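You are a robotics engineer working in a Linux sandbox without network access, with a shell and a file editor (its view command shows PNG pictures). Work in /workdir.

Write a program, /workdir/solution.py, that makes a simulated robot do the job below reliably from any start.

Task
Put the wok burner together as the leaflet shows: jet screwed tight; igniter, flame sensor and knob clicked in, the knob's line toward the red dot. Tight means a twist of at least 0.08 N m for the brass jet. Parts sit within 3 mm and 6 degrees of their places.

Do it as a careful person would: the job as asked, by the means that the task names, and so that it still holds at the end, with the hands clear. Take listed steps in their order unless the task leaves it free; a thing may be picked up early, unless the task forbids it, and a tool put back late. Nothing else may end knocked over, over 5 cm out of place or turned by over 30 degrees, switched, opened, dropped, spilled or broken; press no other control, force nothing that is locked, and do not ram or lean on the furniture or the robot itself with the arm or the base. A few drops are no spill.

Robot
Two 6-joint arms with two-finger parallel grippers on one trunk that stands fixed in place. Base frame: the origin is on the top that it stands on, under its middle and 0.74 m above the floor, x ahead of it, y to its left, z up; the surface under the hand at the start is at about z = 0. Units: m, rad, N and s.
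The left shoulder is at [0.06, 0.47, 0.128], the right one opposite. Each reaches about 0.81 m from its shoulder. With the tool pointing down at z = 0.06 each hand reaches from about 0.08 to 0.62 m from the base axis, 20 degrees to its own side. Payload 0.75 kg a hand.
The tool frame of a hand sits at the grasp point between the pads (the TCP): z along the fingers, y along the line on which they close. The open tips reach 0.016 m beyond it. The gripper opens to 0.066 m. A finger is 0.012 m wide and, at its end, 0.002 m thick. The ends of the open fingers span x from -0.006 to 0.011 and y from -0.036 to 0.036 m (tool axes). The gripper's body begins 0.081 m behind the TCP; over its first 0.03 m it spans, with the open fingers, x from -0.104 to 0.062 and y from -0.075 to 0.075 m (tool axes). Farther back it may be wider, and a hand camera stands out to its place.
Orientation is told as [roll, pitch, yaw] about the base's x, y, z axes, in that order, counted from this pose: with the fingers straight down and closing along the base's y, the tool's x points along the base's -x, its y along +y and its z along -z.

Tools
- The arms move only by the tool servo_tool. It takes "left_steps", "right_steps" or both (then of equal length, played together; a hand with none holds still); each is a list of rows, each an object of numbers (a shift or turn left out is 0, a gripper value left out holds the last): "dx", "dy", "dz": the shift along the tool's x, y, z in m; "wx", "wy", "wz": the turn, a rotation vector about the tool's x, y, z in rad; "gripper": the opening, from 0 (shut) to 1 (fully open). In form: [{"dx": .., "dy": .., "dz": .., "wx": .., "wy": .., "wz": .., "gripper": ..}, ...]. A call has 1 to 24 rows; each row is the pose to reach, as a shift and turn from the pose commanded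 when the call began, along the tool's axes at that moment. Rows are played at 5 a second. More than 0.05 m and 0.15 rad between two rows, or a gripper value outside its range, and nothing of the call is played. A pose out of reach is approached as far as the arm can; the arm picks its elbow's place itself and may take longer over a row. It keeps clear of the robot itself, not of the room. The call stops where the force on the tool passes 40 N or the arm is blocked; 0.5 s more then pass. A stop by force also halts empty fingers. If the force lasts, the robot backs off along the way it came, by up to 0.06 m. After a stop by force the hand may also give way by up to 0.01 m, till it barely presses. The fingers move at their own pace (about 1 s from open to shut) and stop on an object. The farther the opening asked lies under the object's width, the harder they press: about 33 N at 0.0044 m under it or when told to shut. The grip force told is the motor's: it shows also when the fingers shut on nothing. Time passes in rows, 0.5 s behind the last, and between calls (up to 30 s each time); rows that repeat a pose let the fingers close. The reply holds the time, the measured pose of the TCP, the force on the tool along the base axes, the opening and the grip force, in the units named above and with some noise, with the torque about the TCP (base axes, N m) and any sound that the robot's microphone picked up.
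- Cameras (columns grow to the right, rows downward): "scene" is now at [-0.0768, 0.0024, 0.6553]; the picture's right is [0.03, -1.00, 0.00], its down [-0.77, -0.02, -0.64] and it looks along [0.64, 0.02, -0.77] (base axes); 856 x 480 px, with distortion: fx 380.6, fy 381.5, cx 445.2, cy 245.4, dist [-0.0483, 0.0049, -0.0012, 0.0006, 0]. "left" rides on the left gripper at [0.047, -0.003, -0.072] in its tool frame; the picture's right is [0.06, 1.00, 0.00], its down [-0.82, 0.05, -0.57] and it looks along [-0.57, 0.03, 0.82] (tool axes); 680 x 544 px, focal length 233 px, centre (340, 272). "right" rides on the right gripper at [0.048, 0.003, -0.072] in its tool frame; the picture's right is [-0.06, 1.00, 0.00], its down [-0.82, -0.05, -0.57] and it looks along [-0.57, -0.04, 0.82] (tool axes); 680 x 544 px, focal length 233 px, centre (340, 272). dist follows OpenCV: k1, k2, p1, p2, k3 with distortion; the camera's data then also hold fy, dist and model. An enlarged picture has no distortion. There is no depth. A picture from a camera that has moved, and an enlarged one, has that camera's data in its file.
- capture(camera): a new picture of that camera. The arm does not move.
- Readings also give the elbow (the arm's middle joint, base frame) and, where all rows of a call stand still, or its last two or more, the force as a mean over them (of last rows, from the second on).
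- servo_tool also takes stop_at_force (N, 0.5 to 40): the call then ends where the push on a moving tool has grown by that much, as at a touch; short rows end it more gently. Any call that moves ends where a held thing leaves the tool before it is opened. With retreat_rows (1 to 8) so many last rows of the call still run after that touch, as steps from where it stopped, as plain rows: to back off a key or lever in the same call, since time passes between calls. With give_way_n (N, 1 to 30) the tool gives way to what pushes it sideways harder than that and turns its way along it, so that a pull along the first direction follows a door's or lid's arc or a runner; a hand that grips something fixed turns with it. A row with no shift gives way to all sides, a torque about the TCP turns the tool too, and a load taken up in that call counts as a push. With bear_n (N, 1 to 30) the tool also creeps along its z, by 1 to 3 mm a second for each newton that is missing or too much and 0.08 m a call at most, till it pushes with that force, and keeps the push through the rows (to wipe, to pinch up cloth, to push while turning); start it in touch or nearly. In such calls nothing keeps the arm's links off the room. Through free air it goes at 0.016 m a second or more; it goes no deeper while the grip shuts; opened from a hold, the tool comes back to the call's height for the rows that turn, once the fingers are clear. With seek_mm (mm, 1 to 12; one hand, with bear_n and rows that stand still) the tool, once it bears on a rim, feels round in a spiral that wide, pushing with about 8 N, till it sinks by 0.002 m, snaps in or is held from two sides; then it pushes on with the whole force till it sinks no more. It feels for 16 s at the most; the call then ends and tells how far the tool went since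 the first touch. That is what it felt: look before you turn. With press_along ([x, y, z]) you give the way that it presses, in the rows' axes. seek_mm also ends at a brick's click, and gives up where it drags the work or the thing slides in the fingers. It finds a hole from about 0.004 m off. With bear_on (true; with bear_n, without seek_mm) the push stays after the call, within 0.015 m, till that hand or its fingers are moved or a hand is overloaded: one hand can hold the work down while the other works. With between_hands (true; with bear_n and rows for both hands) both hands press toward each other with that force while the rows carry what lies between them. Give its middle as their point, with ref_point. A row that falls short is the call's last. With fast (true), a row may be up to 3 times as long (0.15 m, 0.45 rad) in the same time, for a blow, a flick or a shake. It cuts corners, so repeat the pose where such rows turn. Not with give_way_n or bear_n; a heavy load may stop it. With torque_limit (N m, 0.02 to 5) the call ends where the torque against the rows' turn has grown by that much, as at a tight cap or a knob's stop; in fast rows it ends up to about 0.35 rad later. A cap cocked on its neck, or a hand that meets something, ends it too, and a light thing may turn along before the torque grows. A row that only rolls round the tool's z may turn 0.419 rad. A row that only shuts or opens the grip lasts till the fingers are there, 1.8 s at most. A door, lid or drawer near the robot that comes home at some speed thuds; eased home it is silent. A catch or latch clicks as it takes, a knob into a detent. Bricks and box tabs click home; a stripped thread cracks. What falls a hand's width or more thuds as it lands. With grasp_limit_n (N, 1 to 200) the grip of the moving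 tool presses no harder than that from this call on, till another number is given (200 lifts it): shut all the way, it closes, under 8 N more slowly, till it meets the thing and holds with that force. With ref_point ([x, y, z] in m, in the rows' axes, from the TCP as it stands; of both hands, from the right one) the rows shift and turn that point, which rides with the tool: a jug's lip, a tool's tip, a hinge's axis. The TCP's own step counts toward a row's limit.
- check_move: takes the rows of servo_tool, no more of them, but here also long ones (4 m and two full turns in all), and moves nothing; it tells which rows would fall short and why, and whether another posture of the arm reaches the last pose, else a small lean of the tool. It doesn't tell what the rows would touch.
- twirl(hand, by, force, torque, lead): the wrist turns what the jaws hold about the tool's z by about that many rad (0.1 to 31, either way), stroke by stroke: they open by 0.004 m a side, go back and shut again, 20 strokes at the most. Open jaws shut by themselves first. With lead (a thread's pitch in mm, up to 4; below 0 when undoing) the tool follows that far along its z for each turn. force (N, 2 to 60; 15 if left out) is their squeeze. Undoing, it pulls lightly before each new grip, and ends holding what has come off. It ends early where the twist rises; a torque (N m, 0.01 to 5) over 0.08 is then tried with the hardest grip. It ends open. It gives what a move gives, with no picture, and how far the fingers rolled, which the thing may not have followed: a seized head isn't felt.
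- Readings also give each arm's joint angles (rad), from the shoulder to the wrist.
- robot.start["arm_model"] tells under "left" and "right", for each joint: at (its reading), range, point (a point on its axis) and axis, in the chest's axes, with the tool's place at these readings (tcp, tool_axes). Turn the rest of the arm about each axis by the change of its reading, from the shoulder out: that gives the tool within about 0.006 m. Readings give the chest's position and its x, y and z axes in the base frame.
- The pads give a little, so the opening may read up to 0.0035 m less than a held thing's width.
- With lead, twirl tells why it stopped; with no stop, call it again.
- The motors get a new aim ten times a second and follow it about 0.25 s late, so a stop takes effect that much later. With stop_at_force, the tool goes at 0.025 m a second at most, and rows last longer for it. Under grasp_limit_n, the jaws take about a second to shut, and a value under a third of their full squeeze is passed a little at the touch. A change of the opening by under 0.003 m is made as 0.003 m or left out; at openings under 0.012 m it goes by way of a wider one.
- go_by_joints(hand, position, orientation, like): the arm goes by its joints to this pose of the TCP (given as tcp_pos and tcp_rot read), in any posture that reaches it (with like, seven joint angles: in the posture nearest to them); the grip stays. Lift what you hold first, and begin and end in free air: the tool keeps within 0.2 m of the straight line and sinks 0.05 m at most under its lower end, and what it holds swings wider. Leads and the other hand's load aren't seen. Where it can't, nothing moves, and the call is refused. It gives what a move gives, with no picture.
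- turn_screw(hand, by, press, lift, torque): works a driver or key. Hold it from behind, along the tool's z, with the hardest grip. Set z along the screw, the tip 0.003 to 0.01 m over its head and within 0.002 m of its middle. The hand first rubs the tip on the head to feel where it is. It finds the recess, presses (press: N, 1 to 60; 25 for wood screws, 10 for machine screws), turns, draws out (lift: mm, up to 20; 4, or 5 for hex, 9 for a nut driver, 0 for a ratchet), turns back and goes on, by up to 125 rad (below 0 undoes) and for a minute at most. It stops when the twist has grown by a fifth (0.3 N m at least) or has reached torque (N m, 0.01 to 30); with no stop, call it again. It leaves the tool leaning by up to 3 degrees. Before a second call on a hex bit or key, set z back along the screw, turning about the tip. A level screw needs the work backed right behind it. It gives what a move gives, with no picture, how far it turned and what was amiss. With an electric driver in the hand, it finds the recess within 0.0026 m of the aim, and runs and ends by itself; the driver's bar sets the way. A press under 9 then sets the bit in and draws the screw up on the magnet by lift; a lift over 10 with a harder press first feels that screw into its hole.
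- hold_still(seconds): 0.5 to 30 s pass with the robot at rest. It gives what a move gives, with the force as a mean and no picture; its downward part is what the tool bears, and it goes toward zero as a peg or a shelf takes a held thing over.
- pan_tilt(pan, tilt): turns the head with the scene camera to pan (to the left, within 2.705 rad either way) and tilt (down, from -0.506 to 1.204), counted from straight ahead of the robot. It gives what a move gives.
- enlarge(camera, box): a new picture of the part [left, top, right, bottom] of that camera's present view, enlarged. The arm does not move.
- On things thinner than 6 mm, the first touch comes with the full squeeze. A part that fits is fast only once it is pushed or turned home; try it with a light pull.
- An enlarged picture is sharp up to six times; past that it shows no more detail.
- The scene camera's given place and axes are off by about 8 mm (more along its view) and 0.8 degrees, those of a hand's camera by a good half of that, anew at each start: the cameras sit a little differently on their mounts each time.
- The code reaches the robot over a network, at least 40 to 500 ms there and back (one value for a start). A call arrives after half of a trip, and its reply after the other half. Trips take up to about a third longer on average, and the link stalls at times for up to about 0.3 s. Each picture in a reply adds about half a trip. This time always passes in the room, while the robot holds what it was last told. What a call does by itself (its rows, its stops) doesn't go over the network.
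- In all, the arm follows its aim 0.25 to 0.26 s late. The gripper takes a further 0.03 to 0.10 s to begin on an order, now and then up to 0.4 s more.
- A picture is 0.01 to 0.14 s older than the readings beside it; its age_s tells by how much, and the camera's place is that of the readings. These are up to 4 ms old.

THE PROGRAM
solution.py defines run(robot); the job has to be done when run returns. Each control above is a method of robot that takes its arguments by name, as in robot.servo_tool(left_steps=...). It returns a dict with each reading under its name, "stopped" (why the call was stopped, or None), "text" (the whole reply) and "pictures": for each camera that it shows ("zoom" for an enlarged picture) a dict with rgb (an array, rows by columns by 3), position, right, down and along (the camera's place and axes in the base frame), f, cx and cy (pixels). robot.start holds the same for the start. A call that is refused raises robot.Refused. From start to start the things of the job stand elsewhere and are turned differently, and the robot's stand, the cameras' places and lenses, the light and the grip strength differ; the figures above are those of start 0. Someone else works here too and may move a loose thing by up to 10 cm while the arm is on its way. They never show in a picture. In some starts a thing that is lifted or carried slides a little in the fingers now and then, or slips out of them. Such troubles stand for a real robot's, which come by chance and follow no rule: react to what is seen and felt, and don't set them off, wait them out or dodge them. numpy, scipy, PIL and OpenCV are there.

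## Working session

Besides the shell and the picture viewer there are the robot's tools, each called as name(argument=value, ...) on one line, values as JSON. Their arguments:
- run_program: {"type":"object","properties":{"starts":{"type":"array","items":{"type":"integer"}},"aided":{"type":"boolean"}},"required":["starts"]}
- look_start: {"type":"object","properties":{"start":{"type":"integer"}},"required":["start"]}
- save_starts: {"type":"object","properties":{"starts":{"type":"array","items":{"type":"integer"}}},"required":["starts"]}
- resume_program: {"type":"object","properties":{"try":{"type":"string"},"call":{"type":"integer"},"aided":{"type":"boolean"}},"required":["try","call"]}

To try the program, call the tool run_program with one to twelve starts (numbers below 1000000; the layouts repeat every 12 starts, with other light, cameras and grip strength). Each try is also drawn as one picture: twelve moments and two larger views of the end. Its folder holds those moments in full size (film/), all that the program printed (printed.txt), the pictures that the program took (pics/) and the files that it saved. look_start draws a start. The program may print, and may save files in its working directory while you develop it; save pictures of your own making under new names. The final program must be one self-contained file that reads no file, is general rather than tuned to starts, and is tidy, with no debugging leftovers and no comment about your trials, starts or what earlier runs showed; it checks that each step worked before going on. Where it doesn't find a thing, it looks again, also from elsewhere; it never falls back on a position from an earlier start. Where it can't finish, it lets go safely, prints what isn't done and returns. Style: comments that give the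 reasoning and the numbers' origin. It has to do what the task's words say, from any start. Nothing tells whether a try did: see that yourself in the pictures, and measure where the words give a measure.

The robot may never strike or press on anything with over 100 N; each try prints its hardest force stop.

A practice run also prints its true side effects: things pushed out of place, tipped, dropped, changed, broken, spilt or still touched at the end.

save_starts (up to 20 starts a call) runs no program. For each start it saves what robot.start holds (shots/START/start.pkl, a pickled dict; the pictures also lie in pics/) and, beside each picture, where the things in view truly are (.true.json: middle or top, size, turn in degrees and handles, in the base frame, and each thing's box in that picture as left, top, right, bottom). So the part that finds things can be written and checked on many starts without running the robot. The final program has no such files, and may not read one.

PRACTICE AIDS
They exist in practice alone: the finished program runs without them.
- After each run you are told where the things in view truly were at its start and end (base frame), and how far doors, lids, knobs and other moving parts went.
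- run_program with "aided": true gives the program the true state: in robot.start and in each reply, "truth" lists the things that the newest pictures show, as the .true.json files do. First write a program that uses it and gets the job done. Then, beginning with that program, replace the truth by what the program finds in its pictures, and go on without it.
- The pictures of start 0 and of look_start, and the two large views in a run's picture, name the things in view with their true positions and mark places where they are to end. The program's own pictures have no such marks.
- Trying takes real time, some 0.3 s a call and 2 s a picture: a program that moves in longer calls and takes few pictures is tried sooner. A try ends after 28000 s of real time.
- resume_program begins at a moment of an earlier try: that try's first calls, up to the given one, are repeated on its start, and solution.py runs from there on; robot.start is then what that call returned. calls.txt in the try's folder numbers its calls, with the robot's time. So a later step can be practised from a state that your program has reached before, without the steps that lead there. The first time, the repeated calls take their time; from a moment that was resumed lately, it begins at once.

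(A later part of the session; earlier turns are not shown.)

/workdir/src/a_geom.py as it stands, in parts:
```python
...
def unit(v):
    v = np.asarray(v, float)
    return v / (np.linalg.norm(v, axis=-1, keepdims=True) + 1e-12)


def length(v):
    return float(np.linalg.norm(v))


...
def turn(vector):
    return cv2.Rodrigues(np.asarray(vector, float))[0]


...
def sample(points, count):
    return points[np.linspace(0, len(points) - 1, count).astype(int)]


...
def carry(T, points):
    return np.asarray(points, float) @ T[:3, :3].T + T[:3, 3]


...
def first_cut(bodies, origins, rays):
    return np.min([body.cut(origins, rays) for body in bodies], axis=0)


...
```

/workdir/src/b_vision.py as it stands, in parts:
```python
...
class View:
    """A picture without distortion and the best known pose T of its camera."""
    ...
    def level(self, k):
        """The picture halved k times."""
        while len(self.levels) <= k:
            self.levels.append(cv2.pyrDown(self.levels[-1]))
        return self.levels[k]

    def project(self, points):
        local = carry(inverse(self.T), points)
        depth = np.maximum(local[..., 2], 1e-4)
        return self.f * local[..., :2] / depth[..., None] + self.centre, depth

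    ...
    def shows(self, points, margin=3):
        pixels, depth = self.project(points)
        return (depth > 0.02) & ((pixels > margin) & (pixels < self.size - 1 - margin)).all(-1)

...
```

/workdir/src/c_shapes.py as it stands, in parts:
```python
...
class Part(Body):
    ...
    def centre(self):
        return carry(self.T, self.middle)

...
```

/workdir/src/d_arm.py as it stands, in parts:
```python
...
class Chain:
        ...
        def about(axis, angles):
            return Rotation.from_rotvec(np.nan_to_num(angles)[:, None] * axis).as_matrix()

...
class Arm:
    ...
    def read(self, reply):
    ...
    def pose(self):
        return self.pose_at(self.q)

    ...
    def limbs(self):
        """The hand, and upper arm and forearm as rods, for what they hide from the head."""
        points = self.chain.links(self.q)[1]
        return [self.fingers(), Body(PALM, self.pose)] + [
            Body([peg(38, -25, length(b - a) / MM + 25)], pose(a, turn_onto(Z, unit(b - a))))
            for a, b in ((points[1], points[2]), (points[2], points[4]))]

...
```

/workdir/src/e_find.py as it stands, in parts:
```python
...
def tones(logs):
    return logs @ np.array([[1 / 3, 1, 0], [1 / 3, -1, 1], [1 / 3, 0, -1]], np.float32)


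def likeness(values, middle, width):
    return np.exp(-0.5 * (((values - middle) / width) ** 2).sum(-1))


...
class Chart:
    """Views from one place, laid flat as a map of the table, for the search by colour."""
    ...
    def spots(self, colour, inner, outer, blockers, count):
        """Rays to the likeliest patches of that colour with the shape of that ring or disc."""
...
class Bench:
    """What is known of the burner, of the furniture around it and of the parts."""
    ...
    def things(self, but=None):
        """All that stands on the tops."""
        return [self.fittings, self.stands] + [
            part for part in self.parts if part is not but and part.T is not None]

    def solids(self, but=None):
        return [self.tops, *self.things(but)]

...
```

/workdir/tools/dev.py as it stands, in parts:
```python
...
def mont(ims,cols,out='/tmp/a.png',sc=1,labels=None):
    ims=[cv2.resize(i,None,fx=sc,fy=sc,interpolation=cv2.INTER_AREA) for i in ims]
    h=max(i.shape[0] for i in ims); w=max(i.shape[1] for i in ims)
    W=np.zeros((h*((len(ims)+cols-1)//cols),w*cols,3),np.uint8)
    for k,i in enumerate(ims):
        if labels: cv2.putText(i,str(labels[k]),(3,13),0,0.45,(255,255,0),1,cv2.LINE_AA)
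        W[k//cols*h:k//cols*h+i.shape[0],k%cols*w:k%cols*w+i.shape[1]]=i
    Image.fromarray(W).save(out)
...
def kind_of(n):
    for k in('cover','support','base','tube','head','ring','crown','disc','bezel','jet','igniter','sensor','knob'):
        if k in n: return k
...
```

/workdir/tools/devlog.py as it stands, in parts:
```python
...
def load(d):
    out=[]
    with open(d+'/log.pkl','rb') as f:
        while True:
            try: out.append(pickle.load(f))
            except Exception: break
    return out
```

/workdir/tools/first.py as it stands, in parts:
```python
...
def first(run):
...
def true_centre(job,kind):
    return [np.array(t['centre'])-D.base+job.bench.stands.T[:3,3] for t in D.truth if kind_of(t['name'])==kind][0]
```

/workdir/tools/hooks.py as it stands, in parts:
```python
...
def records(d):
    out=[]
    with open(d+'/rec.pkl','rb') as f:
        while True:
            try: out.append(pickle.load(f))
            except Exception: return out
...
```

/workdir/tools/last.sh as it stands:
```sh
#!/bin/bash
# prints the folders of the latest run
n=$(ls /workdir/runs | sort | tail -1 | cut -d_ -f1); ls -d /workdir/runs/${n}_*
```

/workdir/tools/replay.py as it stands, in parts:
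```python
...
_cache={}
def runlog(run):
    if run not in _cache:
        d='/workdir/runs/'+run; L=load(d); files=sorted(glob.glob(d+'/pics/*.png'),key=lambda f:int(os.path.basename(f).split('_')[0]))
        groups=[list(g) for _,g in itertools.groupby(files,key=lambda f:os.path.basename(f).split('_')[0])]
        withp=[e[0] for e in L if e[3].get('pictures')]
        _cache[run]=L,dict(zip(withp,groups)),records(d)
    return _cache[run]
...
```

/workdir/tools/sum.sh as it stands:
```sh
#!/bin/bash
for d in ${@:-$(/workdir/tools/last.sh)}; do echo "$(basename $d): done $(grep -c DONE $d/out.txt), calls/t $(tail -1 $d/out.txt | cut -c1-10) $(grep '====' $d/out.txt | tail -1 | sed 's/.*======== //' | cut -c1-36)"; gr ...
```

```bash
cd /workdir; tools/sum.sh | grep -v "survey\|no hand can bring" | cut -c1-170; grep -n "survey\|inspect\|leg\|RECOVER\|END\|====" runs/030_start174/out.txt | cut -c1-220 | tail -42
```

```text
030_start170: done 15, calls/t 1217  1414 knob DONE wall 2049 0.63/745 0.70/54
030_start171: done 15, calls/t  874   873 knob DONE wall 1417 0.67/767 0.73/45
030_start172: done 15, calls/t  980  1090 knob DONE wall 1614 0.69/777 0.75/48
 425   517 put   (0.7s)  !!the flame ring has slipped out of the left hand
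 425   517 RECOVER Trouble: the flame ring has slipped out of the left hand
030_start173: done 15, calls/t 1205  1186 knob DONE wall 1890 0.65/819 0.75/49
 677   699 put   (0.2s)  !!the pan support has slipped out of the left hand
 677   699 RECOVER Trouble: the pan support has slipped out of the left hand
 698   732 RECOVER Trouble: the left fingers do not get around the pan support
030_start174: done 2, calls/t  459   534 flame sensor FAILED wall 975 0.27/14
 254   318 RECOVER Trouble: the flame sensor is not where it was seen
 296   371 RECOVER Trouble: the flame sensor is not where it was seen
 320   397 RECOVER Trouble: the flame sensor is not where it was seen
 344   425 RECOVER Trouble: the flame sensor is not where it was seen
 368   452 RECOVER Trouble: the flame sensor is not where it was seen
030_start175: done 15, calls/t 1068  1212 knob DONE wall 1813 0.58/754 0.73/50
030_start176: done 15, calls/t  971  1012 knob DONE wall 1523 0.66/768 0.70/49
030_start177: done 15, calls/t  964   961 knob DONE wall 1485 0.69/836 0.77/50
030_start178: done 15, calls/t 1399  1216 knob DONE wall 1830 0.65/793 0.70/54
 814   671 put   (1.2s)  !!the centre disc has slipped out of the right hand
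 814   671 RECOVER Trouble: the centre disc has slipped out of the right hand
 936   800 put   (0.2s)  !!the pan support has slipped out of the left hand
 936   800 RECOVER Trouble: the pan support has slipped out of the left hand
030_start179: done 15, calls/t 1763  1335 knob DONE wall 2009 0.66/784 0.75/48
030_start180: done 12, calls/t 1139  1128 pan support FAILED wall 1732 0.77/33
1006   968 RECOVER Trouble: the pan support has slipped out of the right hand
030_start181: done 15, calls/t 1158  1176 knob DONE wall 1705 0.67/759 0.73/44
 103   150 put  (1.5s)  !!the jet is not to be seen at the right hand
 103   150 RECOVER Trouble: the jet is not to be seen at the right hand
36:  90   102 survey igniter? ERR [-2.   0.3 -0.3] tilt 90/90; flame sensor? ERR [279.8  28.   22.4] tilt 102/90 0.24/150 0.27/178 0.28/117 0.17/137 0.28/177 0.21/176 (8.3s) 
37:  90   102 leg jet n466 tot 4.8 room [12. 12.] | L th-0 [lean-0 c1.0] [lean0 c0.8]  (6.2s) 
40:  92   122 inspect left jet at [-196.6  -83.3  -56.6] tilt 0.5 yaw -2.0 ERR [-2.1  0.8  0.9] tilt 0/0 0.84/188 0.61/147 0.84/188 (0.1s) 
43:  95   124 inspect left jet at [-196.4  -83.1  -56.7] tilt 0.5 yaw -2.0 ERR [-1.9  1.   0.8] tilt 1/0 0.82/192 0.59/156 0.82/192 (0.2s) 
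97: 162   222 install ======== jet DONE wall 410 0.76/1111 0.68/572 0.69/911 0.59/1321 0.75/1137 0.68/614 (19.3s) 
99: 175   226 survey igniter? ERR [-2.   1.3 -0.3] tilt 90/90; flame sensor? ERR [279.8  28.   22.4] tilt 102/90 0.26/117 0.27/178 0.30/178 0.17/121 0.31/177 0.20/177 (6.9s) 
102: 177   238 inspect right igniter at [ -81.  -269.4  -38.8] tilt 90.0 yaw -2.3 ERR [-2.7 -0.1  0.1] tilt 90/90 0.63/171 0.48/150 0.67/174 (0.1s) 
103: 177   238 leg igniter n47 tot 6.5 room [12. 12.] | R th52 [lean-38 c1.9] [lean52 c1.7]  (3.3s) 
106: 179   247 inspect right igniter at [ -81.1 -270.2  -39.3] tilt 90.0 yaw -163.9 ERR [-2.7 -0.9 -0.4] tilt 90/90 0.67/172 0.50/162 0.67/174 (0.1s) 
109: 182   249 inspect right igniter at [ -81.2 -270.4  -39.2] tilt 90.0 yaw -163.9 ERR [-2.9 -1.1 -0.3] tilt 90/90 0.70/173 0.49/171 0.69/173 (0.1s) 
151: 239   303 install ======== igniter DONE wall 520 0.74/1387 0.62/453 0.68/941 0.68/942 0.73/1387 0.60/457 (14.9s) 
153: 252   307 survey flame sensor? ERR [279.8  28.   22.4] tilt 102/90 0.25/149 0.31/118 0.28/178 0.32/172 0.30/178 0.20/137 (7.2s) 
155: 254   318 inspect flame sensor none 0.19/131 0.22/115 0.20/87 0.24/105 0.16/101 0.14/69 (1.3s)  !!the flame sensor is not where it was seen
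156: 254   318 RECOVER <run_path>.Trouble: the flame sensor is not where it was seen
160: 276   326 survey flame sensor? ERR [280.  145.2  20.9] tilt 89/90 0.26/146 0.20/126 0.28/177 0.31/173 0.30/178 0.19/134 (12.5s) 
163: 278   344 inspect right flame sensor at [ 108.  -147.6  -42.2] tilt 80.3 yaw -94.4 ERR [297.9 164.3  12.2] tilt 80/90 0.17/71 0.03/115 0.06/166 0.03/141 0.03/128 0.86/16 (1.1s) 
164: 278   344 leg flame sensor  (6.3s)  !!no hand can bring the flame sensor to its place
166: 278   344 RECOVER <run_path>.Trouble: no hand can bring the flame sensor to its place
170: 294   357 survey flame sensor? ERR [297.9 164.3  12.2] tilt 80/90 0.30/119 0.28/177 0.32/176 0.20/121 0.21/176 0.20/172 (7.8s) 
172: 296   371 inspect flame sensor none 0.15/160 0.16/159 0.16/134 0.18/141 0.23/127 0.17/146 (1.1s)  !!the flame sensor is not where it was seen
173: 296   371 RECOVER <run_path>.Trouble: the flame sensor is not where it was seen
177: 318   379 survey flame sensor? ERR [280.  154.2  20.3] tilt 80/90 0.25/150 0.30/115 0.27/177 0.21/125 0.31/179 0.20/176 (13.0s) 
179: 320   397 inspect flame sensor none 0.22/88 0.16/41 0.25/102 0.04/85 0.04/108 0.08/135 (1.1s)  !!the flame sensor is not where it was seen
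180: 320   397 RECOVER <run_path>.Trouble: the flame sensor is not where it was seen
184: 342   405 survey flame sensor? ERR [281.   94.8  19.7] tilt 75/90 0.31/115 0.28/178 0.22/127 0.32/178 0.28/177 0.22/173 (12.8s) 
186: 344   425 inspect flame sensor none 0.25/97 0.23/98 0.17/172 0.16/168 0.20/156 0.14/174 (1.1s)  !!the flame sensor is not where it was seen
187: 344   425 RECOVER <run_path>.Trouble: the flame sensor is not where it was seen
191: 366   434 survey flame sensor? ERR [280.5 -32.1  22.3] tilt 78/90 0.10/133 0.25/151 0.28/125 0.28/177 0.29/179 0.23/132 (13.2s) 
193: 368   452 inspect flame sensor none 0.19/101 0.16/67 0.18/134 0.29/106 0.30/91 0.29/108 (1.2s)  !!the flame sensor is not where it was seen
194: 368   452 RECOVER <run_path>.Trouble: the flame sensor is not where it was seen
198: 375   459 survey flame sensor? NONE 0.26/144 0.14/150 0.26/147 0.22/175 0.16/159 0.27/144 (2.2s) 
200: 378   468 survey flame sensor? NONE  (0.5s) 
202: 382   474 survey flame sensor? NONE 0.21/177 0.23/161 0.19/154 0.20/174 0.21/176 0.23/160 (2.1s) 
204: 388   478 survey flame sensor? NONE 0.83/18 0.19/34 0.01/48 0.01/58 0.04/50 0.14/176 (3.6s) 
206: 397   488 survey flame sensor? NONE 0.20/174 0.04/178 0.19/168 0.00/0 0.00/0 0.00/0 (5.3s) 
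208: 412   500 survey flame sensor? NONE 0.19/62 0.26/105 0.01/171 0.01/173 0.01/155 0.01/144 (11.2s) 
210: 417   519 survey flame sensor? NONE 0.00/0 0.00/0 0.00/0 0.00/0 0.00/0 0.00/0 (1.9s) 
212: 422   528 survey flame sensor? NONE 0.00/0 0.00/0 0.00/0 0.00/0 0.00/0 0.00/0 (2.0s) 
214: 441   534 survey flame sensor? NONE 0.11/132 0.25/152 0.29/177 0.30/117 0.29/177 0.29/177 (12.7s) 
216: 459   534 survey flame sensor? NONE 0.27/146 0.28/178 0.22/117 0.28/178 0.20/120 0.21/171 (13.0s) 
217: 459   534 install ======== flame sensor FAILED wall 975 0.27/146 0.28/178 0.22/117 0.28/178 0.20/120 0.21/171 (143.3s) 
218: 459   534 END the flame sensor is nowhere to be seen
```

```bash
cd /workdir && cat tools/replay.py; cat tools/first.py; grep  "survey\|inspect\|leg\|RECOVER\|END\|====" runs/030_start179/out.txt | grep -i "sensor" | cut -c1-200 | head -40
```

```text
# dev only: replays a logged inspect / measure offline
exec(open('/workdir/tools/dev.py').read()); exec(open('/workdir/tools/hooks.py').read())
_cache={}
def runlog(run):
    if run not in _cache:
        d='/workdir/runs/'+run; L=load(d); files=sorted(glob.glob(d+'/pics/*.png'),key=lambda f:int(os.path.basename(f).split('_')[0]))
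        groups=[list(g) for _,g in itertools.groupby(files,key=lambda f:os.path.basename(f).split('_')[0])]
        withp=[e[0] for e in L if e[3].get('pictures')]
        _cache[run]=L,dict(zip(withp,groups)),records(d)
    return _cache[run]
class Replay:
    Refused=RuntimeError
    def __init__(s,run,n,first=None):
        s.L,s.files,_=runlog(run); s.n=n; s.t=0; L0,f0,_=runlog(first or run)
        s.start=dict(L0[0][3],pictures={f.split('_')[-1][:-4]:pic(f) for f in f0[0]}); s.truth=s.start.get('truth')
    def reply(s,n):
        r=s.L[n][3]
        if r.get('truth'): s.truth=r['truth']
        return dict(r,pictures={f.split('_')[-1][:-4]:pic(f) for f in s.files.get(n,[])})
    def __getattr__(s,name):
        def f(**kw):
            s.n+=1; assert s.L[s.n][1]==name,(s.n,s.L[s.n][1],name); return s.reply(s.n)
        return f
VIEWS=[]
_vi=View.__init__
def _view(self,*a): _vi(self,*a); VIEWS.append(self)
View.__init__=_view
def setup(run,end,kinds=('inspect','measure'),first=None):
    """job in the state before the record that ends at call `end`"""
    rec=[r for r in runlog(run)[2] if r[1]==end and r[2] in kinds][0]
    D.robot=Replay(run,rec[0],first); D.out=sys.stdout; D.rec=None; D.job=job=Job(D.robot); restore(job,rec[4]); VIEWS.clear()
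    args=[[a for a in job.arms if a.name==x[1]][0] if isinstance(x,tuple) and x[0]=='arm' else job.bench.parts[x[1]] if isinstance(x,tuple) and x[0]=='part' else x for x in rec[3]]
    return job,rec,args
def redo(run,end,first=None):
    job,rec,args=setup(run,end,first=first)
    try: getattr(job.eyes,rec[2])(*args)
    except Trouble as e: print('TROUBLE',e)
    return job,args[0],args[1],list(VIEWS)
def show(run,ends,sc=.7,first=None,out='/tmp/a.png',cols=3):
    ims=[]
    for end in ends:
        job,arm,part,views=redo(run,end,first)
        for v in views:
            im=draw(v,[job.bench.fittings],job.bench.things()[1:]+job.eyes.limbs(),color=(255,0,255))
            draw(v,[Body(fingers(arm.gap)[:2],arm.pose)],job.bench.things(),im,(0,200,255))
            if part.T is not None: draw(v,[part],job.bench.solids(part)+job.eyes.limbs(),im)
            ims.append(im)
    mont(ims,cols,out,sc)
if __name__=='__main__' and len(sys.argv)>2: show(sys.argv[1],[int(x) for x in sys.argv[2:]])
# dev: the first overview of a logged run
__name__='x'; exec(open('/workdir/tools/replay.py').read())
def first(run):
    D.robot=R=Replay(run,0); D.out=open('/dev/null','w'); D.rec=None; D.job=job=Job(R)
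    B=[t for t in R.start.get('truth',[]) if 'base' in t['name']]
    D.base=np.array(B[0]['centre'])+.0125*heading((B[0]['yaw']+90)*DEG)+[0,0,.013]; D.truth=R.start['truth']
    for a in job.arms: a.jump(a.solve(job.parking(a))); a.parked=True
    views=job.eyes.overview(); job.bench=job.eyes.bench; D.out=sys.stdout; R.truth=D.truth; VIEWS.clear()
    L,files,_=runlog(run); end=[e[0] for e in L if e[1]=='servo_tool'][0]
    vs=views+[View(pic(f),job.eyes.head) for n in sorted(files) if 10<n<end and L[n][2].get('camera')=='scene' for f in files[n]]
    def hv(pts):
        c=np.mean(pts,0); ok=[v for v in vs if v.shows(c+.7*(pts-c)).all()]
        return max(ok,key=lambda v:v.f) if ok else min(views,key=lambda v:abs(v.project(c)[0]/v.size-.5).max())
    job.eyes.head_view=hv
    return job,views
def true_centre(job,kind):
    return [np.array(t['centre'])-D.base+job.bench.stands.T[:3,3] for t in D.truth if kind_of(t['name'])==kind][0]
  39     6 survey igniter? ERR [ 0.9 -0.7 -0. ] tilt 90/90; flame sensor? ERR [ 2.3 -1.5 -0.1] tilt 90/90 0.22/166 0.25/179 0.22/150 0.20/164 0.23/160 0.24/141 (32.6s) 
  87   106 survey igniter? ERR [ 0.9 -0.7 -0. ] tilt 90/90; flame sensor? ERR [ 2.3 -1.5 -0.1] tilt 90/90 0.72/592 0.86/1546 0.54/342 0.62/175 0.87/288 0.66/192 (1.1s) 
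 202   253 survey igniter? ERR [ 0.9  0.3 -0. ] tilt 90/90; flame sensor? ERR [ 2.3 -1.5 -0.1] tilt 90/90 0.67/148 0.74/590 0.86/1546 0.54/346 0.62/177 0.87/288 (0.9s) 
 273   326 survey flame sensor? ERR [ 2.3 -1.5 -0.1] tilt 90/90 0.84/336 0.66/148 0.74/590 0.86/1546 0.62/177 0.87/288 (0.9s) 
 276   336 inspect right flame sensor at [-248.9 -320.7  -49.8] tilt 92.6 yaw 177.2 ERR [ 1.8 -1.1  0.1] tilt 93/90 0.58/152 0.46/152 0.50/169 (0.1s) 
 340   336 leg flame sensor  (9.1s)  !!no hand can bring the flame sensor to its place
 340   336 RECOVER <run_path>.Trouble: no hand can bring the flame sensor to its place
 351   362 survey flame sensor? ERR [ 1.8 -1.1  0.1] tilt 93/90 0.84/336 0.66/148 0.75/590 0.86/1546 0.61/177 0.87/288 (0.9s) 
 354   371 inspect right flame sensor at [-248.7 -320.6  -49.4] tilt 92.6 yaw 177.5 ERR [ 2.  -0.9  0.6] tilt 93/90 0.57/171 0.49/170 0.61/154 (0.1s) 
 437   371 leg flame sensor  (10.7s)  !!no hand can bring the flame sensor to its place
 437   371 RECOVER <run_path>.Trouble: no hand can bring the flame sensor to its place
 448   401 survey flame sensor? ERR [ 2.  -0.9  0.4] tilt 93/90 0.84/336 0.67/148 0.74/590 0.86/1546 0.61/177 0.87/288 (1.0s) 
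 451   410 inspect right flame sensor at [-248.9 -322.1  -51.3] tilt 90.0 yaw -92.2 ERR [ 1.9 -1.7 -0.4] tilt 90/90 0.50/167 0.50/154 0.51/154 0.63/170 0.42/173 0.52/154 (0.9s) 
 497   410 leg flame sensor  (7.8s)  !!no hand can bring the flame sensor to its place
 497   410 RECOVER <run_path>.Trouble: no hand can bring the flame sensor to its place
 508   434 survey flame sensor? ERR [ 1.9 -1.7 -0.4] tilt 90/90 0.84/336 0.66/148 0.74/592 0.86/1546 0.62/175 0.87/288 (0.9s) 
 511   443 inspect right flame sensor at [-248.7 -320.3  -50.9] tilt 90.0 yaw -75.7 ERR [ 2.  -0.7  0. ] tilt 90/90 0.43/149 0.51/152 0.50/154 0.51/152 0.45/172 0.42/151 (1.1s) 
 576   443 leg flame sensor  (9.7s)  !!no hand can bring the flame sensor to its place
 576   443 RECOVER <run_path>.Trouble: no hand can bring the flame sensor to its place
 587   471 survey flame sensor? ERR [ 2.  -0.7 -0.1] tilt 90/90 0.84/336 0.66/148 0.74/590 0.86/1546 0.62/177 0.87/288 (0.9s) 
 590   480 inspect right flame sensor at [-248.7 -320.6  -51.3] tilt 90.0 yaw -64.4 ERR [ 2.  -0.9 -0.4] tilt 90/90 0.41/173 0.48/152 0.48/154 0.45/168 0.49/152 0.25/174 (1.0s) 
 636   480 leg flame sensor  (8.6s)  !!no hand can bring the flame sensor to its place
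 636   480 RECOVER <run_path>.Trouble: no hand can bring the flame sensor to its place
 647   505 survey flame sensor? ERR [ 2.  -0.9 -0.4] tilt 90/90 0.84/336 0.67/148 0.74/590 0.85/1546 0.61/177 0.87/288 (1.0s) 
 650   514 inspect right flame sensor at [-248.8 -321.2  -50.9] tilt 90.0 yaw -93.1 ERR [ 2.  -1.2  0. ] tilt 90/90 0.38/173 0.50/152 0.54/154 0.63/152 0.40/176 0.42/152 (0.9s) 
 715   514 leg flame sensor  (9.1s)  !!no hand can bring the flame sensor to its place
 715   514 RECOVER <run_path>.Trouble: no hand can bring the flame sensor to its place
 726   541 survey flame sensor? ERR [ 2.  -1.2 -0.1] tilt 90/90 0.84/336 0.67/148 0.74/590 0.86/1546 0.62/177 0.87/288 (0.9s) 
 729   550 inspect right flame sensor at [-248.8 -320.8  -50.7] tilt 90.0 yaw -116.4 ERR [ 1.9 -0.8  0.2] tilt 90/90 0.44/152 0.50/152 0.45/170 0.51/154 0.53/152 0.51/154 (1.1s) 
 796   550 leg flame sensor  (10.4s)  !!no hand can bring the flame sensor to its place
 796   550 RECOVER <run_path>.Trouble: no hand can bring the flame sensor to its place
 807   579 survey flame sensor? ERR [ 1.9 -0.8 -0.1] tilt 90/90 0.84/336 0.68/149 0.73/590 0.85/1546 0.62/176 0.87/288 (0.9s) 
 810   588 inspect right flame sensor at [-248.8 -321.8  -51. ] tilt 90.0 yaw -120.2 ERR [ 2.  -1.4 -0.1] tilt 90/90 0.50/154 0.40/173 0.63/169 (0.1s) 
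 875   588 leg flame sensor  (9.1s)  !!no hand can bring the flame sensor to its place
 875   588 RECOVER <run_path>.Trouble: no hand can bring the flame sensor to its place
 886   615 survey flame sensor? ERR [ 2.  -1.4 -0.1] tilt 90/90 0.84/336 0.66/148 0.74/590 0.86/1546 0.62/176 0.87/288 (0.9s) 
 889   624 inspect right flame sensor at [-248.7 -319.9  -49. ] tilt 93.6 yaw 176.6 ERR [ 1.9 -0.7  0.6] tilt 94/90 0.45/154 0.50/152 0.55/154 0.53/152 0.46/166 0.55/154 (1.0s) 
 972   624 leg flame sensor  (10.7s)  !!no hand can bring the flame sensor to its place
 972   624 RECOVER <run_path>.Trouble: no hand can bring the flame sensor to its place
 983   654 survey flame sensor? ERR [ 1.9 -0.7  0.5] tilt 94/90 0.84/336 0.66/148 0.74/590 0.86/1546 0.62/176 0.87/288 (0.8s) 
```

```bash
cd /workdir && cat > /tmp/a1.py <<'P'
exec(open('/workdir/tools/first.py').read())
job,views=first(sys.argv[1] if len(sys.argv)>1 else '030_start174')
ch=Chart(views,job.bench.tops); p=job.bench.parts[2]; c=true_centre(job,kind_of(p.name))
lk=likeness(ch.tones,*COLOURS['copper'])
rgb=np.exp(ch.tones@np.linalg.inv(np.array([[1 / 3, 1, 0], [1 / 3, -1, 1], [1 / 3, 0, -1]])))-30
f=lambda a:np.ascontiguousarray(a[::-1,::-1][100:]).clip(0,255).astype(np.uint8)
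g=lambda a:f(np.dstack([a*255]*3))
v=[v for v in views if v.shows(c)][0]; u,w=v.project(c)[0].astype(int)
crop=cv2.resize(v.rgb[max(w-43,0):w+44,max(u-120,0):u+120],(720,260))
im=np.vstack([np.hstack([f(rgb),g(ch.odd)]),np.hstack([g(lk),g(3*ch.odd*lk)]),np.hstack([crop,crop*0])])
cv2.imwrite('/tmp/a.png',im[...,::-1])
print(tones(v.level(0)[w,u]),tones(v.level(0)[w+30,u+30]))
print([(round(float(m),2),rel(pose(ch.eye+r*job.bench.tops.cut(ch.eye,r[None])[0]))) for m,r in ch.spots('copper',-4*MM,8*MM,[*job.bench.things(),job.bench.bounds,*job.bench.feet],15)],rel(pose(c)))
P
python3 /tmp/a1.py
```

```text
[5.45 0.14 0.32] [5.32 0.18 0.19]
[(0.53, array([  87.3, -297.9,  -45. ])), (0.52, array([  90.7, -172.4,  -45. ])), (0.51, array([  86. , -235.1,  -45. ])), (0.45, array([ -67.4, -182.9,  -45. ])), (0.43, array([-242. , -405.4,  -57. ])), (0.38, array([  86.7, -360.7,  -45. ])), (0.38, array([ -17.5, -254.3,  -45. ])), (0.29, array([-106.8, -269.5,  -45. ])), (0.29, array([ -55. , -353.1,  -45. ])), (0.28, array([-145. , -242.8,  -45. ])), (0.27, array([-143.6, -301.5,  -45. ])), (0.25, array([-193.8, -329.6,  -57. ])), (0.25, array([ 148.5, -258.1,  -45. ])), (0.24, array([-254.8,  145.4,  -57. ])), (0.24, array([ -41.3, -207.4,  -45. ]))] [-195.  -329.2  -51. ]
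```

View /tmp/a.png

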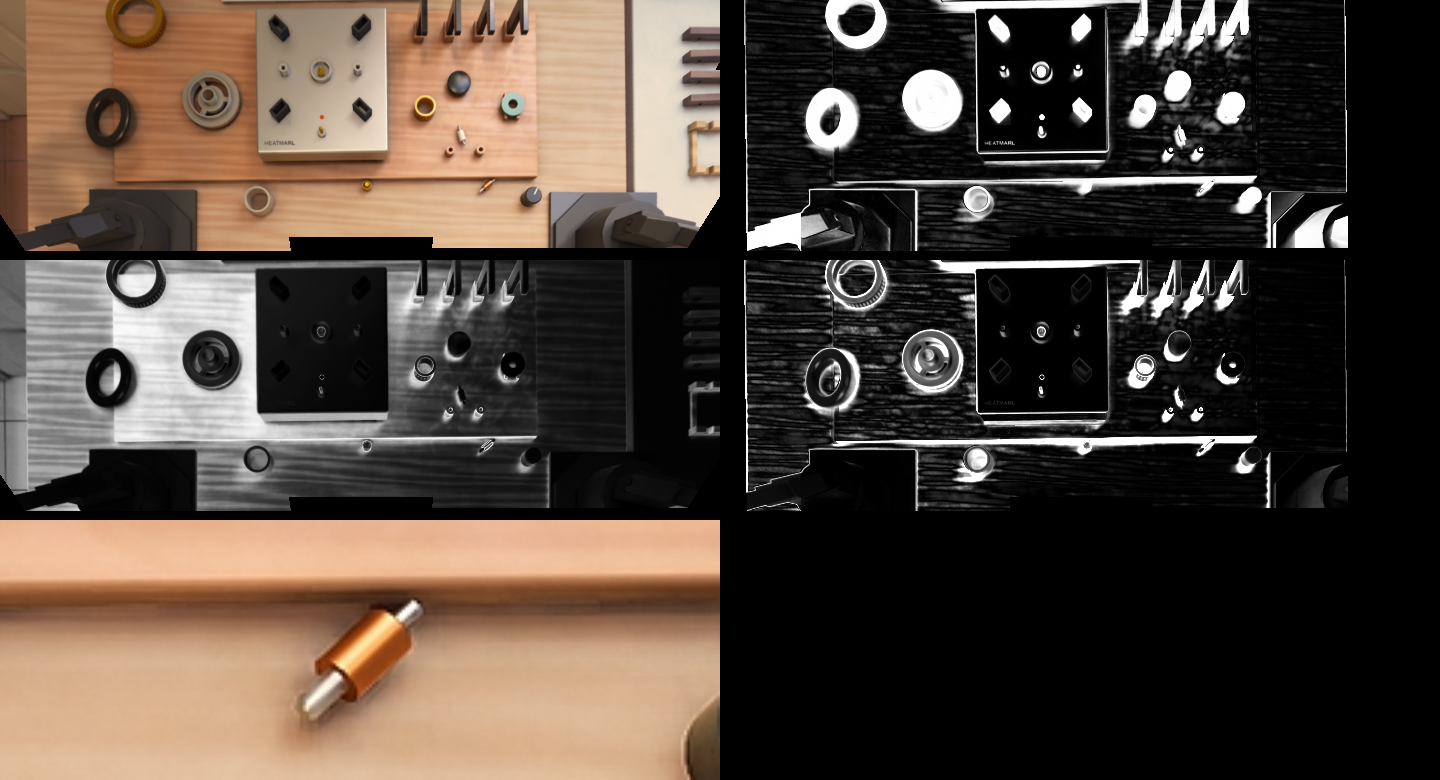

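```bash
cd /workdir && cat > tools/mkbench.py <<'P'
# dev: caches first overviews of logged runs
exec(open('/workdir/tools/first.py').read())
os.makedirs('/tmp/bench',exist_ok=True)
runs={}
for d in sorted(glob.glob('/workdir/runs/0[2-9]*_start*')):
    if os.path.exists(d+'/rec.pkl'): runs[d.split('start')[1]]=os.path.basename(d)
for s,run in list(runs.items())[int(sys.argv[1])::2]:
    if os.path.exists('/tmp/bench/%s.pkl'%s): continue
    try:
        job,views=first(run); rec=runlog(run)[2][0]
        Ts=[T for T,_ in rec[4]['parts']]
        # the first close look is the best pose
        truth=[(t['name'],np.array(t['centre'])-D.base+job.bench.stands.T[:3,3],t['yaw'],t['tilt']) for t in D.truth]
        pickle.dump(dict(run=run,burner=job.bench.burner,Ts=Ts,truth=truth,views=[(dict(rgb=v.rgb,f=v.f,cx=v.centre[0]+.5,cy=v.centre[1]+.5),v.T) for v in views],q=[a.q for a in job.arms],start={k:v for k,v in D.robot.start.items()}),open('/tmp/bench/%s.pkl'%s,'wb'))
        print(run,end=' ')
    except Exception as e: print(run,'FAIL',repr(e)[:60])
    _cache.clear()
P
(python3 tools/mkbench.py 0 & python3 tools/mkbench.py 1; wait) 2>&1 | grep -v "find_burner" | cut -c1-600; ls /tmp/bench | wc -l
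```

```text
021_start120 021_start125 024_start132 024_start134 024_start136 024_start138 024_start140 024_start142 027_start145 027_start153 028_start156 028_start158 028_start160 028_start162 028_start164 028_start166 030_start170 030_start172 030_start174 030_start176 030_start178 030_start180 021_start127 021_start130 024_start133 024_start135 024_start137 024_start139 024_start141 024_start143 027_start149 027_start154 028_start157 028_start159 028_start161 028_start163 028_start165 028_start167 030_start171 030_start173 030_start175 030_start177 030_start179 030_start181 
44
```

```bash
cd /workdir && cat > tools/bench.py <<'P'
# dev: ranks of the true spots in cached overviews
__name__='x'; exec(open('/workdir/tools/replay.py').read())
def case(f):
    c=pickle.load(open(f,'rb')); R=type('R',(),{})(); R.start=c['start']; job=Job(R)
    for a,q in zip(job.arms,c['q']): a.q=q
    b=job.bench=job.eyes.bench=Bench(c['burner'],[a.foot for a in job.arms])
    for p,T in zip(b.parts,c['Ts']):
        p.T=T; ts=[t for t in c['truth'] if kind_of(t[0])==kind_of(p.name)]
        p.true=None if not ts else min(ts,key=lambda t:0 if T is None else length(t[1]-p.centre))
        if p.true and (T is None or length(p.true[1]-p.centre)>8*MM):
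            p.T=p.about(p.true[1],turn(p.true[2]*DEG*Z)@turn(-p.true[3]*DEG*Y))
    return job,[View(*v) for v in c['views']],c
FILES=sorted(glob.glob('/tmp/bench/*.pkl'))
P
cat > /tmp/b1.py <<'P'
exec(open('/workdir/tools/bench.py').read())
S=collections.defaultdict(list); crops=[]
for f in FILES:
    job,views,c=case(f); b=job.bench
    for p in b.parts:
        if p.T is None or not p.true: continue
        vs=[v for v in views if v.shows(p.centre,20)]
        if not vs: continue
        view=vs[0]
        rays = unit(carry(p.T, p.middle + 0.8 * (sample(p.coat, 300) - p.middle)) - view.eye); depth = p.cut(view.eye, rays)
        free = depth < first_cut(b.solids(p), view.eye, rays); points = view.eye + rays[free] * depth[free, None]
        u, v = view.project(points[view.shows(points)])[0].round().astype(int).T
        if len(u): S[p.name].append(tones(view.level(0)[v,u]))
        if 'sensor' in p.name:
            u,v=view.project(p.centre)[0]; im=cv2.resize(cv2.getRectSubPix(view.rgb,(70,70),(u,v)),(140,140)); cv2.putText(im,f[-7:-4],(2,12),0,.45,(0,0,0)); crops.append(im)
for n,L in S.items():
    A=np.vstack(L); M=np.array([np.median(a,0) for a in L]); print(n,'all',np.percentile(A,[10,50,90],0).T.round(2).tolist(),'medians',np.percentile(M,[0,100],0).T.round(2).tolist())
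mont(crops,11,'/tmp/a.png',1)
P
python3 /tmp/b1.py | sed 's/\([0-9]\.[0-9][0-9]\)[0-9]*/\1/g'
```

```text
jet all [[4.28, 4.59, 5.09], [0.1, 0.22, 0.36], [0.4, 0.55, 0.73]] medians [[4.36, 5.07], [0.12, 0.35], [0.43, 0.77]]
igniter all [[5.0, 5.39, 5.57], [-0.06, 0.02, 0.12], [-0.08, -0.02, 0.1]] medians [[5.22, 5.62], [-0.07, 0.11], [-0.14, 0.09]]
flame sensor all [[4.26, 4.61, 5.14], [0.23, 0.43, 0.56], [0.11, 0.29, 0.52]] medians [[4.15, 5.06], [0.2, 0.61], [0.05, 0.61]]
mixing tube all [[4.43, 4.68, 5.1], [0.04, 0.14, 0.24], [-0.02, 0.08, 0.21]] medians [[4.45, 4.92], [0.06, 0.26], [-0.03, 0.19]]
burner head all [[4.37, 4.77, 4.99], [0.01, 0.08, 0.16], [-0.04, 0.05, 0.13]] medians [[4.65, 5.05], [0.0, 0.16], [-0.03, 0.14]]
flame ring all [[4.1, 4.32, 4.51], [0.22, 0.3, 0.42], [0.49, 0.64, 0.82]] medians [[4.2, 4.57], [0.21, 0.4], [0.53, 0.89]]
cover ring all [[3.89, 4.02, 4.2], [0.0, 0.06, 0.18], [-0.04, 0.02, 0.11]] medians [[3.92, 4.23], [-0.0, 0.13], [-0.07, 0.12]]
crown all [[4.09, 4.36, 5.17], [0.04, 0.33, 0.47], [0.3, 0.49, 0.73]] medians [[4.17, 4.51], [0.22, 0.5], [0.35, 0.8]]
centre disc all [[4.29, 4.62, 4.92], [-0.21, -0.04, 0.05], [-0.32, -0.13, -0.0]] medians [[4.25, 4.99], [-0.14, 0.07], [-0.33, 0.04]]
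pan support all [[3.78, 4.24, 4.7], [-0.08, 0.14, 0.22], [-0.19, 0.08, 0.15]] medians [[3.93, 4.62], [0.07, 0.25], [0.02, 0.19]]
bezel all [[4.8, 5.04, 5.26], [-0.56, -0.38, -0.19], [-0.17, -0.1, -0.02]] medians [[4.78, 5.39], [-0.61, -0.11], [-0.21, 0.05]]
knob all [[4.07, 4.59, 4.94], [-0.15, -0.02, 0.15], [-0.25, -0.12, 0.12]] medians [[4.06, 5.11], [-0.2, 0.11], [-0.35, 0.01]]
```

View /tmp/a.png

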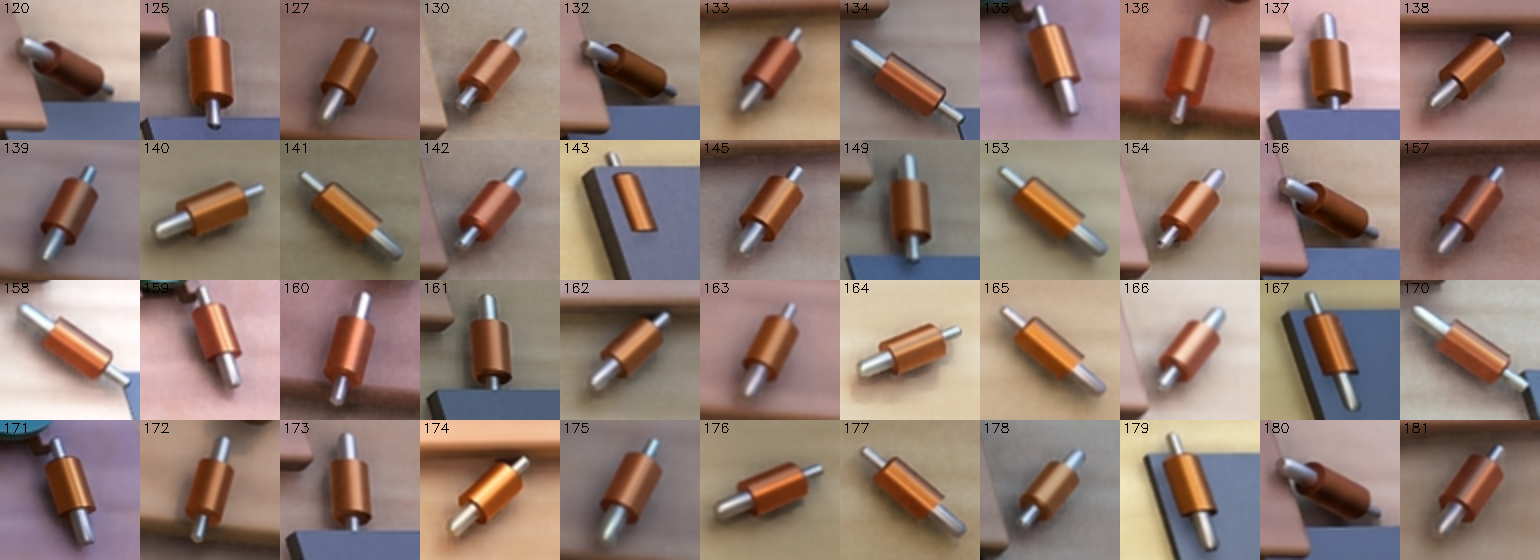

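```bash
cd /workdir && cat > /tmp/b2.py <<'P'
exec(open('/workdir/tools/bench.py').read())
R=collections.defaultdict(lambda:collections.defaultdict(list))
def sharp(ch,sig):
    out=np.zeros(ch.odd.shape,np.float32)
    for view in ch.views:
        u, v = (view.project(ch.points)[0]).astype(np.float32).transpose(2, 0, 1); shown = view.shows(ch.points)
        L=view.level(0); d=np.linalg.norm(L-cv2.GaussianBlur(L,(0,0),2),axis=2)
        out[shown]=cv2.remap(cv2.GaussianBlur(d,(0,0),sig),u,v,cv2.INTER_LINEAR)[shown]
    return out
for f in FILES[int(sys.argv[1])::2]:
    job,views,c=case(f); b=job.bench; ch=Chart(views,b.tops); odd=ch.odd.copy(); hid=job.eyes.limbs(); s3=sharp(ch,3); s5=sharp(ch,5)
    V={'plain':1,'s3/.03':s3**2/(s3**2+.03**2),'s3/.06':s3**2/(s3**2+.06**2),'s5/.03':s5**2/(s5**2+.03**2),'s5/.06':s5**2/(s5**2+.06**2)}
    for p in b.parts:
        if p.T is None or not p.true or 'support' in p.name: continue
        radii = np.linalg.norm(p.skin[:, :2] - p.middle[:2], axis=1)
        bl=[b.fittings,b.stands]+[o for o in b.parts if o.radius>p.radius and o.T is not None]+[b.bounds,*b.feet,*hid]
        for k,w in V.items():
            ch.odd=(odd*w).astype(np.float32); sp=ch.spots(p.colour, radii.min() - 4 * MM, max(radii.max(), 8 * MM),bl,40)
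            hit=[i for i,(m,r) in enumerate(sp) if length(np.cross(p.centre-ch.eye,r))<14*MM]
            R[p.name][k].append((hit[0] if hit else 99,sp[hit[0]][0]/max([m for i,(m,r) in enumerate(sp) if i not in hit]+[.02]) if hit else 0,f[-7:-4]))
pickle.dump({k:dict(v) for k,v in R.items()},open('/tmp/r%s.pkl'%sys.argv[1],'wb'))
P
cat > /tmp/b3.py <<'P'
import pickle,numpy as np
A,B=[pickle.load(open('/tmp/r%d.pkl'%i,'rb')) for i in (0,1)]
for n in A:
    for k in A[n]:
        L=A[n][k]+B[n][k]; print('%-13s %-8s n%d'%(n,k,len(L)),'ratio',np.percentile([x[1] for x in L],[0,10,50]).round(2),' '.join('%s:%d'%(x[2],x[0]) for x in sorted(L)[::-1][:6] if x[0]))
P
(python3 /tmp/b2.py 0 & python3 /tmp/b2.py 1; wait); python3 /tmp/b3.py
```

```text
jet           plain    n44 ratio [1.29 2.45 9.83] 
jet           s3/.03   n44 ratio [ 2.14  4.87 14.62] 
jet           s3/.06   n44 ratio [ 2.64  8.53 18.36] 
jet           s5/.03   n44 ratio [ 2.22  4.51 14.79] 
jet           s5/.06   n44 ratio [ 2.61  8.39 18.48] 
igniter       plain    n44 ratio [0.62 1.57 3.03] 174:1
igniter       s3/.03   n44 ratio [0.52 1.34 2.38] 174:1
igniter       s3/.06   n44 ratio [0.35 0.94 1.6 ] 136:1 143:1 159:1 137:1 179:1 174:1
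igniter       s5/.03   n44 ratio [0.56 1.47 2.77] 174:1
igniter       s5/.06   n44 ratio [0.42 1.11 1.93] 137:1 179:1 174:1
flame sensor  plain    n44 ratio [0.47 0.77 1.29] 174:12 136:3 133:2 132:2 135:1 179:1
flame sensor  s3/.03   n44 ratio [0.64 0.77 1.45] 135:1 133:1 157:1 181:1 120:1 159:1
flame sensor  s3/.06   n44 ratio [0.53 0.81 1.44] 133:1 135:1 157:1 181:1 136:1 160:1
flame sensor  s5/.03   n44 ratio [0.66 0.79 1.45] 135:1 133:1 157:1 181:1 120:1 159:1
flame sensor  s5/.06   n44 ratio [0.57 0.81 1.45] 133:1 135:1 157:1 181:1 136:1 159:1
mixing tube   plain    n44 ratio [0.67 1.57 2.57] 174:1
mixing tube   s3/.03   n44 ratio [0.73 1.75 2.71] 174:1
mixing tube   s3/.06   n44 ratio [0.72 1.73 2.65] 174:1
mixing tube   s5/.03   n44 ratio [0.69 1.68 2.62] 174:1
mixing tube   s5/.06   n44 ratio [0.66 1.72 2.71] 174:1
burner head   plain    n44 ratio [2.5  3.28 3.56] 
burner head   s3/.03   n44 ratio [3.29 3.49 3.9 ] 
burner head   s3/.06   n44 ratio [3.12 3.38 3.93] 
burner head   s5/.03   n44 ratio [3.06 3.34 3.75] 
burner head   s5/.06   n44 ratio [3.05 3.28 4.05] 
flame ring    plain    n44 ratio [3.81 6.08 9.71] 
flame ring    s3/.03   n44 ratio [3.37 5.08 7.05] 
flame ring    s3/.06   n44 ratio [2.61 3.95 5.13] 
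flame ring    s5/.03   n44 ratio [3.4  5.33 7.51] 
flame ring    s5/.06   n44 ratio [2.51 4.06 5.54] 
cover ring    plain    n44 ratio [1.07 1.94 2.79] 
cover ring    s3/.03   n44 ratio [1.02 1.72 2.09] 
cover ring    s3/.06   n44 ratio [0.88 1.3  1.68] 138:2 171:1
cover ring    s5/.03   n44 ratio [1.01 1.81 2.26] 
cover ring    s5/.06   n44 ratio [0.96 1.42 1.86] 138:2
crown         plain    n44 ratio [0.84 1.23 2.26] 171:2 153:1
crown         s3/.03   n44 ratio [0.83 1.21 2.25] 171:2
crown         s3/.06   n44 ratio [0.8  1.18 2.13] 171:2
crown         s5/.03   n44 ratio [0.84 1.23 2.3 ] 171:2
crown         s5/.06   n44 ratio [0.82 1.22 2.15] 171:2
centre disc   plain    n44 ratio [0.   0.99 1.62] 167:99 143:99 157:1 145:1 179:1
centre disc   s3/.03   n44 ratio [0.57 0.74 1.04] 142:1 178:1 181:1 133:1 154:1 138:1
centre disc   s3/.06   n44 ratio [0.49 0.64 0.86] 179:2 161:1 181:1 166:1 134:1 130:1
centre disc   s5/.03   n44 ratio [0.   0.78 1.14] 167:99 138:1 180:1 175:1 163:1 156:1
centre disc   s5/.06   n44 ratio [0.55 0.67 0.95] 161:1 181:1 134:1 158:1 166:1 125:1
bezel         plain    n44 ratio [0.82 1.18 1.98] 167:1
bezel         s3/.03   n44 ratio [1.14 1.23 2.21] 
bezel         s3/.06   n44 ratio [0.95 1.1  1.87] 153:1
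bezel         s5/.03   n44 ratio [1.14 1.27 2.29] 
bezel         s5/.06   n44 ratio [0.95 1.12 1.93] 153:1
knob          plain    n44 ratio [1.21 1.75 3.16] 
knob          s3/.03   n44 ratio [1.07 1.68 2.92] 
knob          s3/.06   n44 ratio [0.99 1.51 2.52] 135:1
knob          s5/.03   n44 ratio [1.16 1.77 3.34] 
knob          s5/.06   n44 ratio [1.06 1.65 2.8 ] 
```

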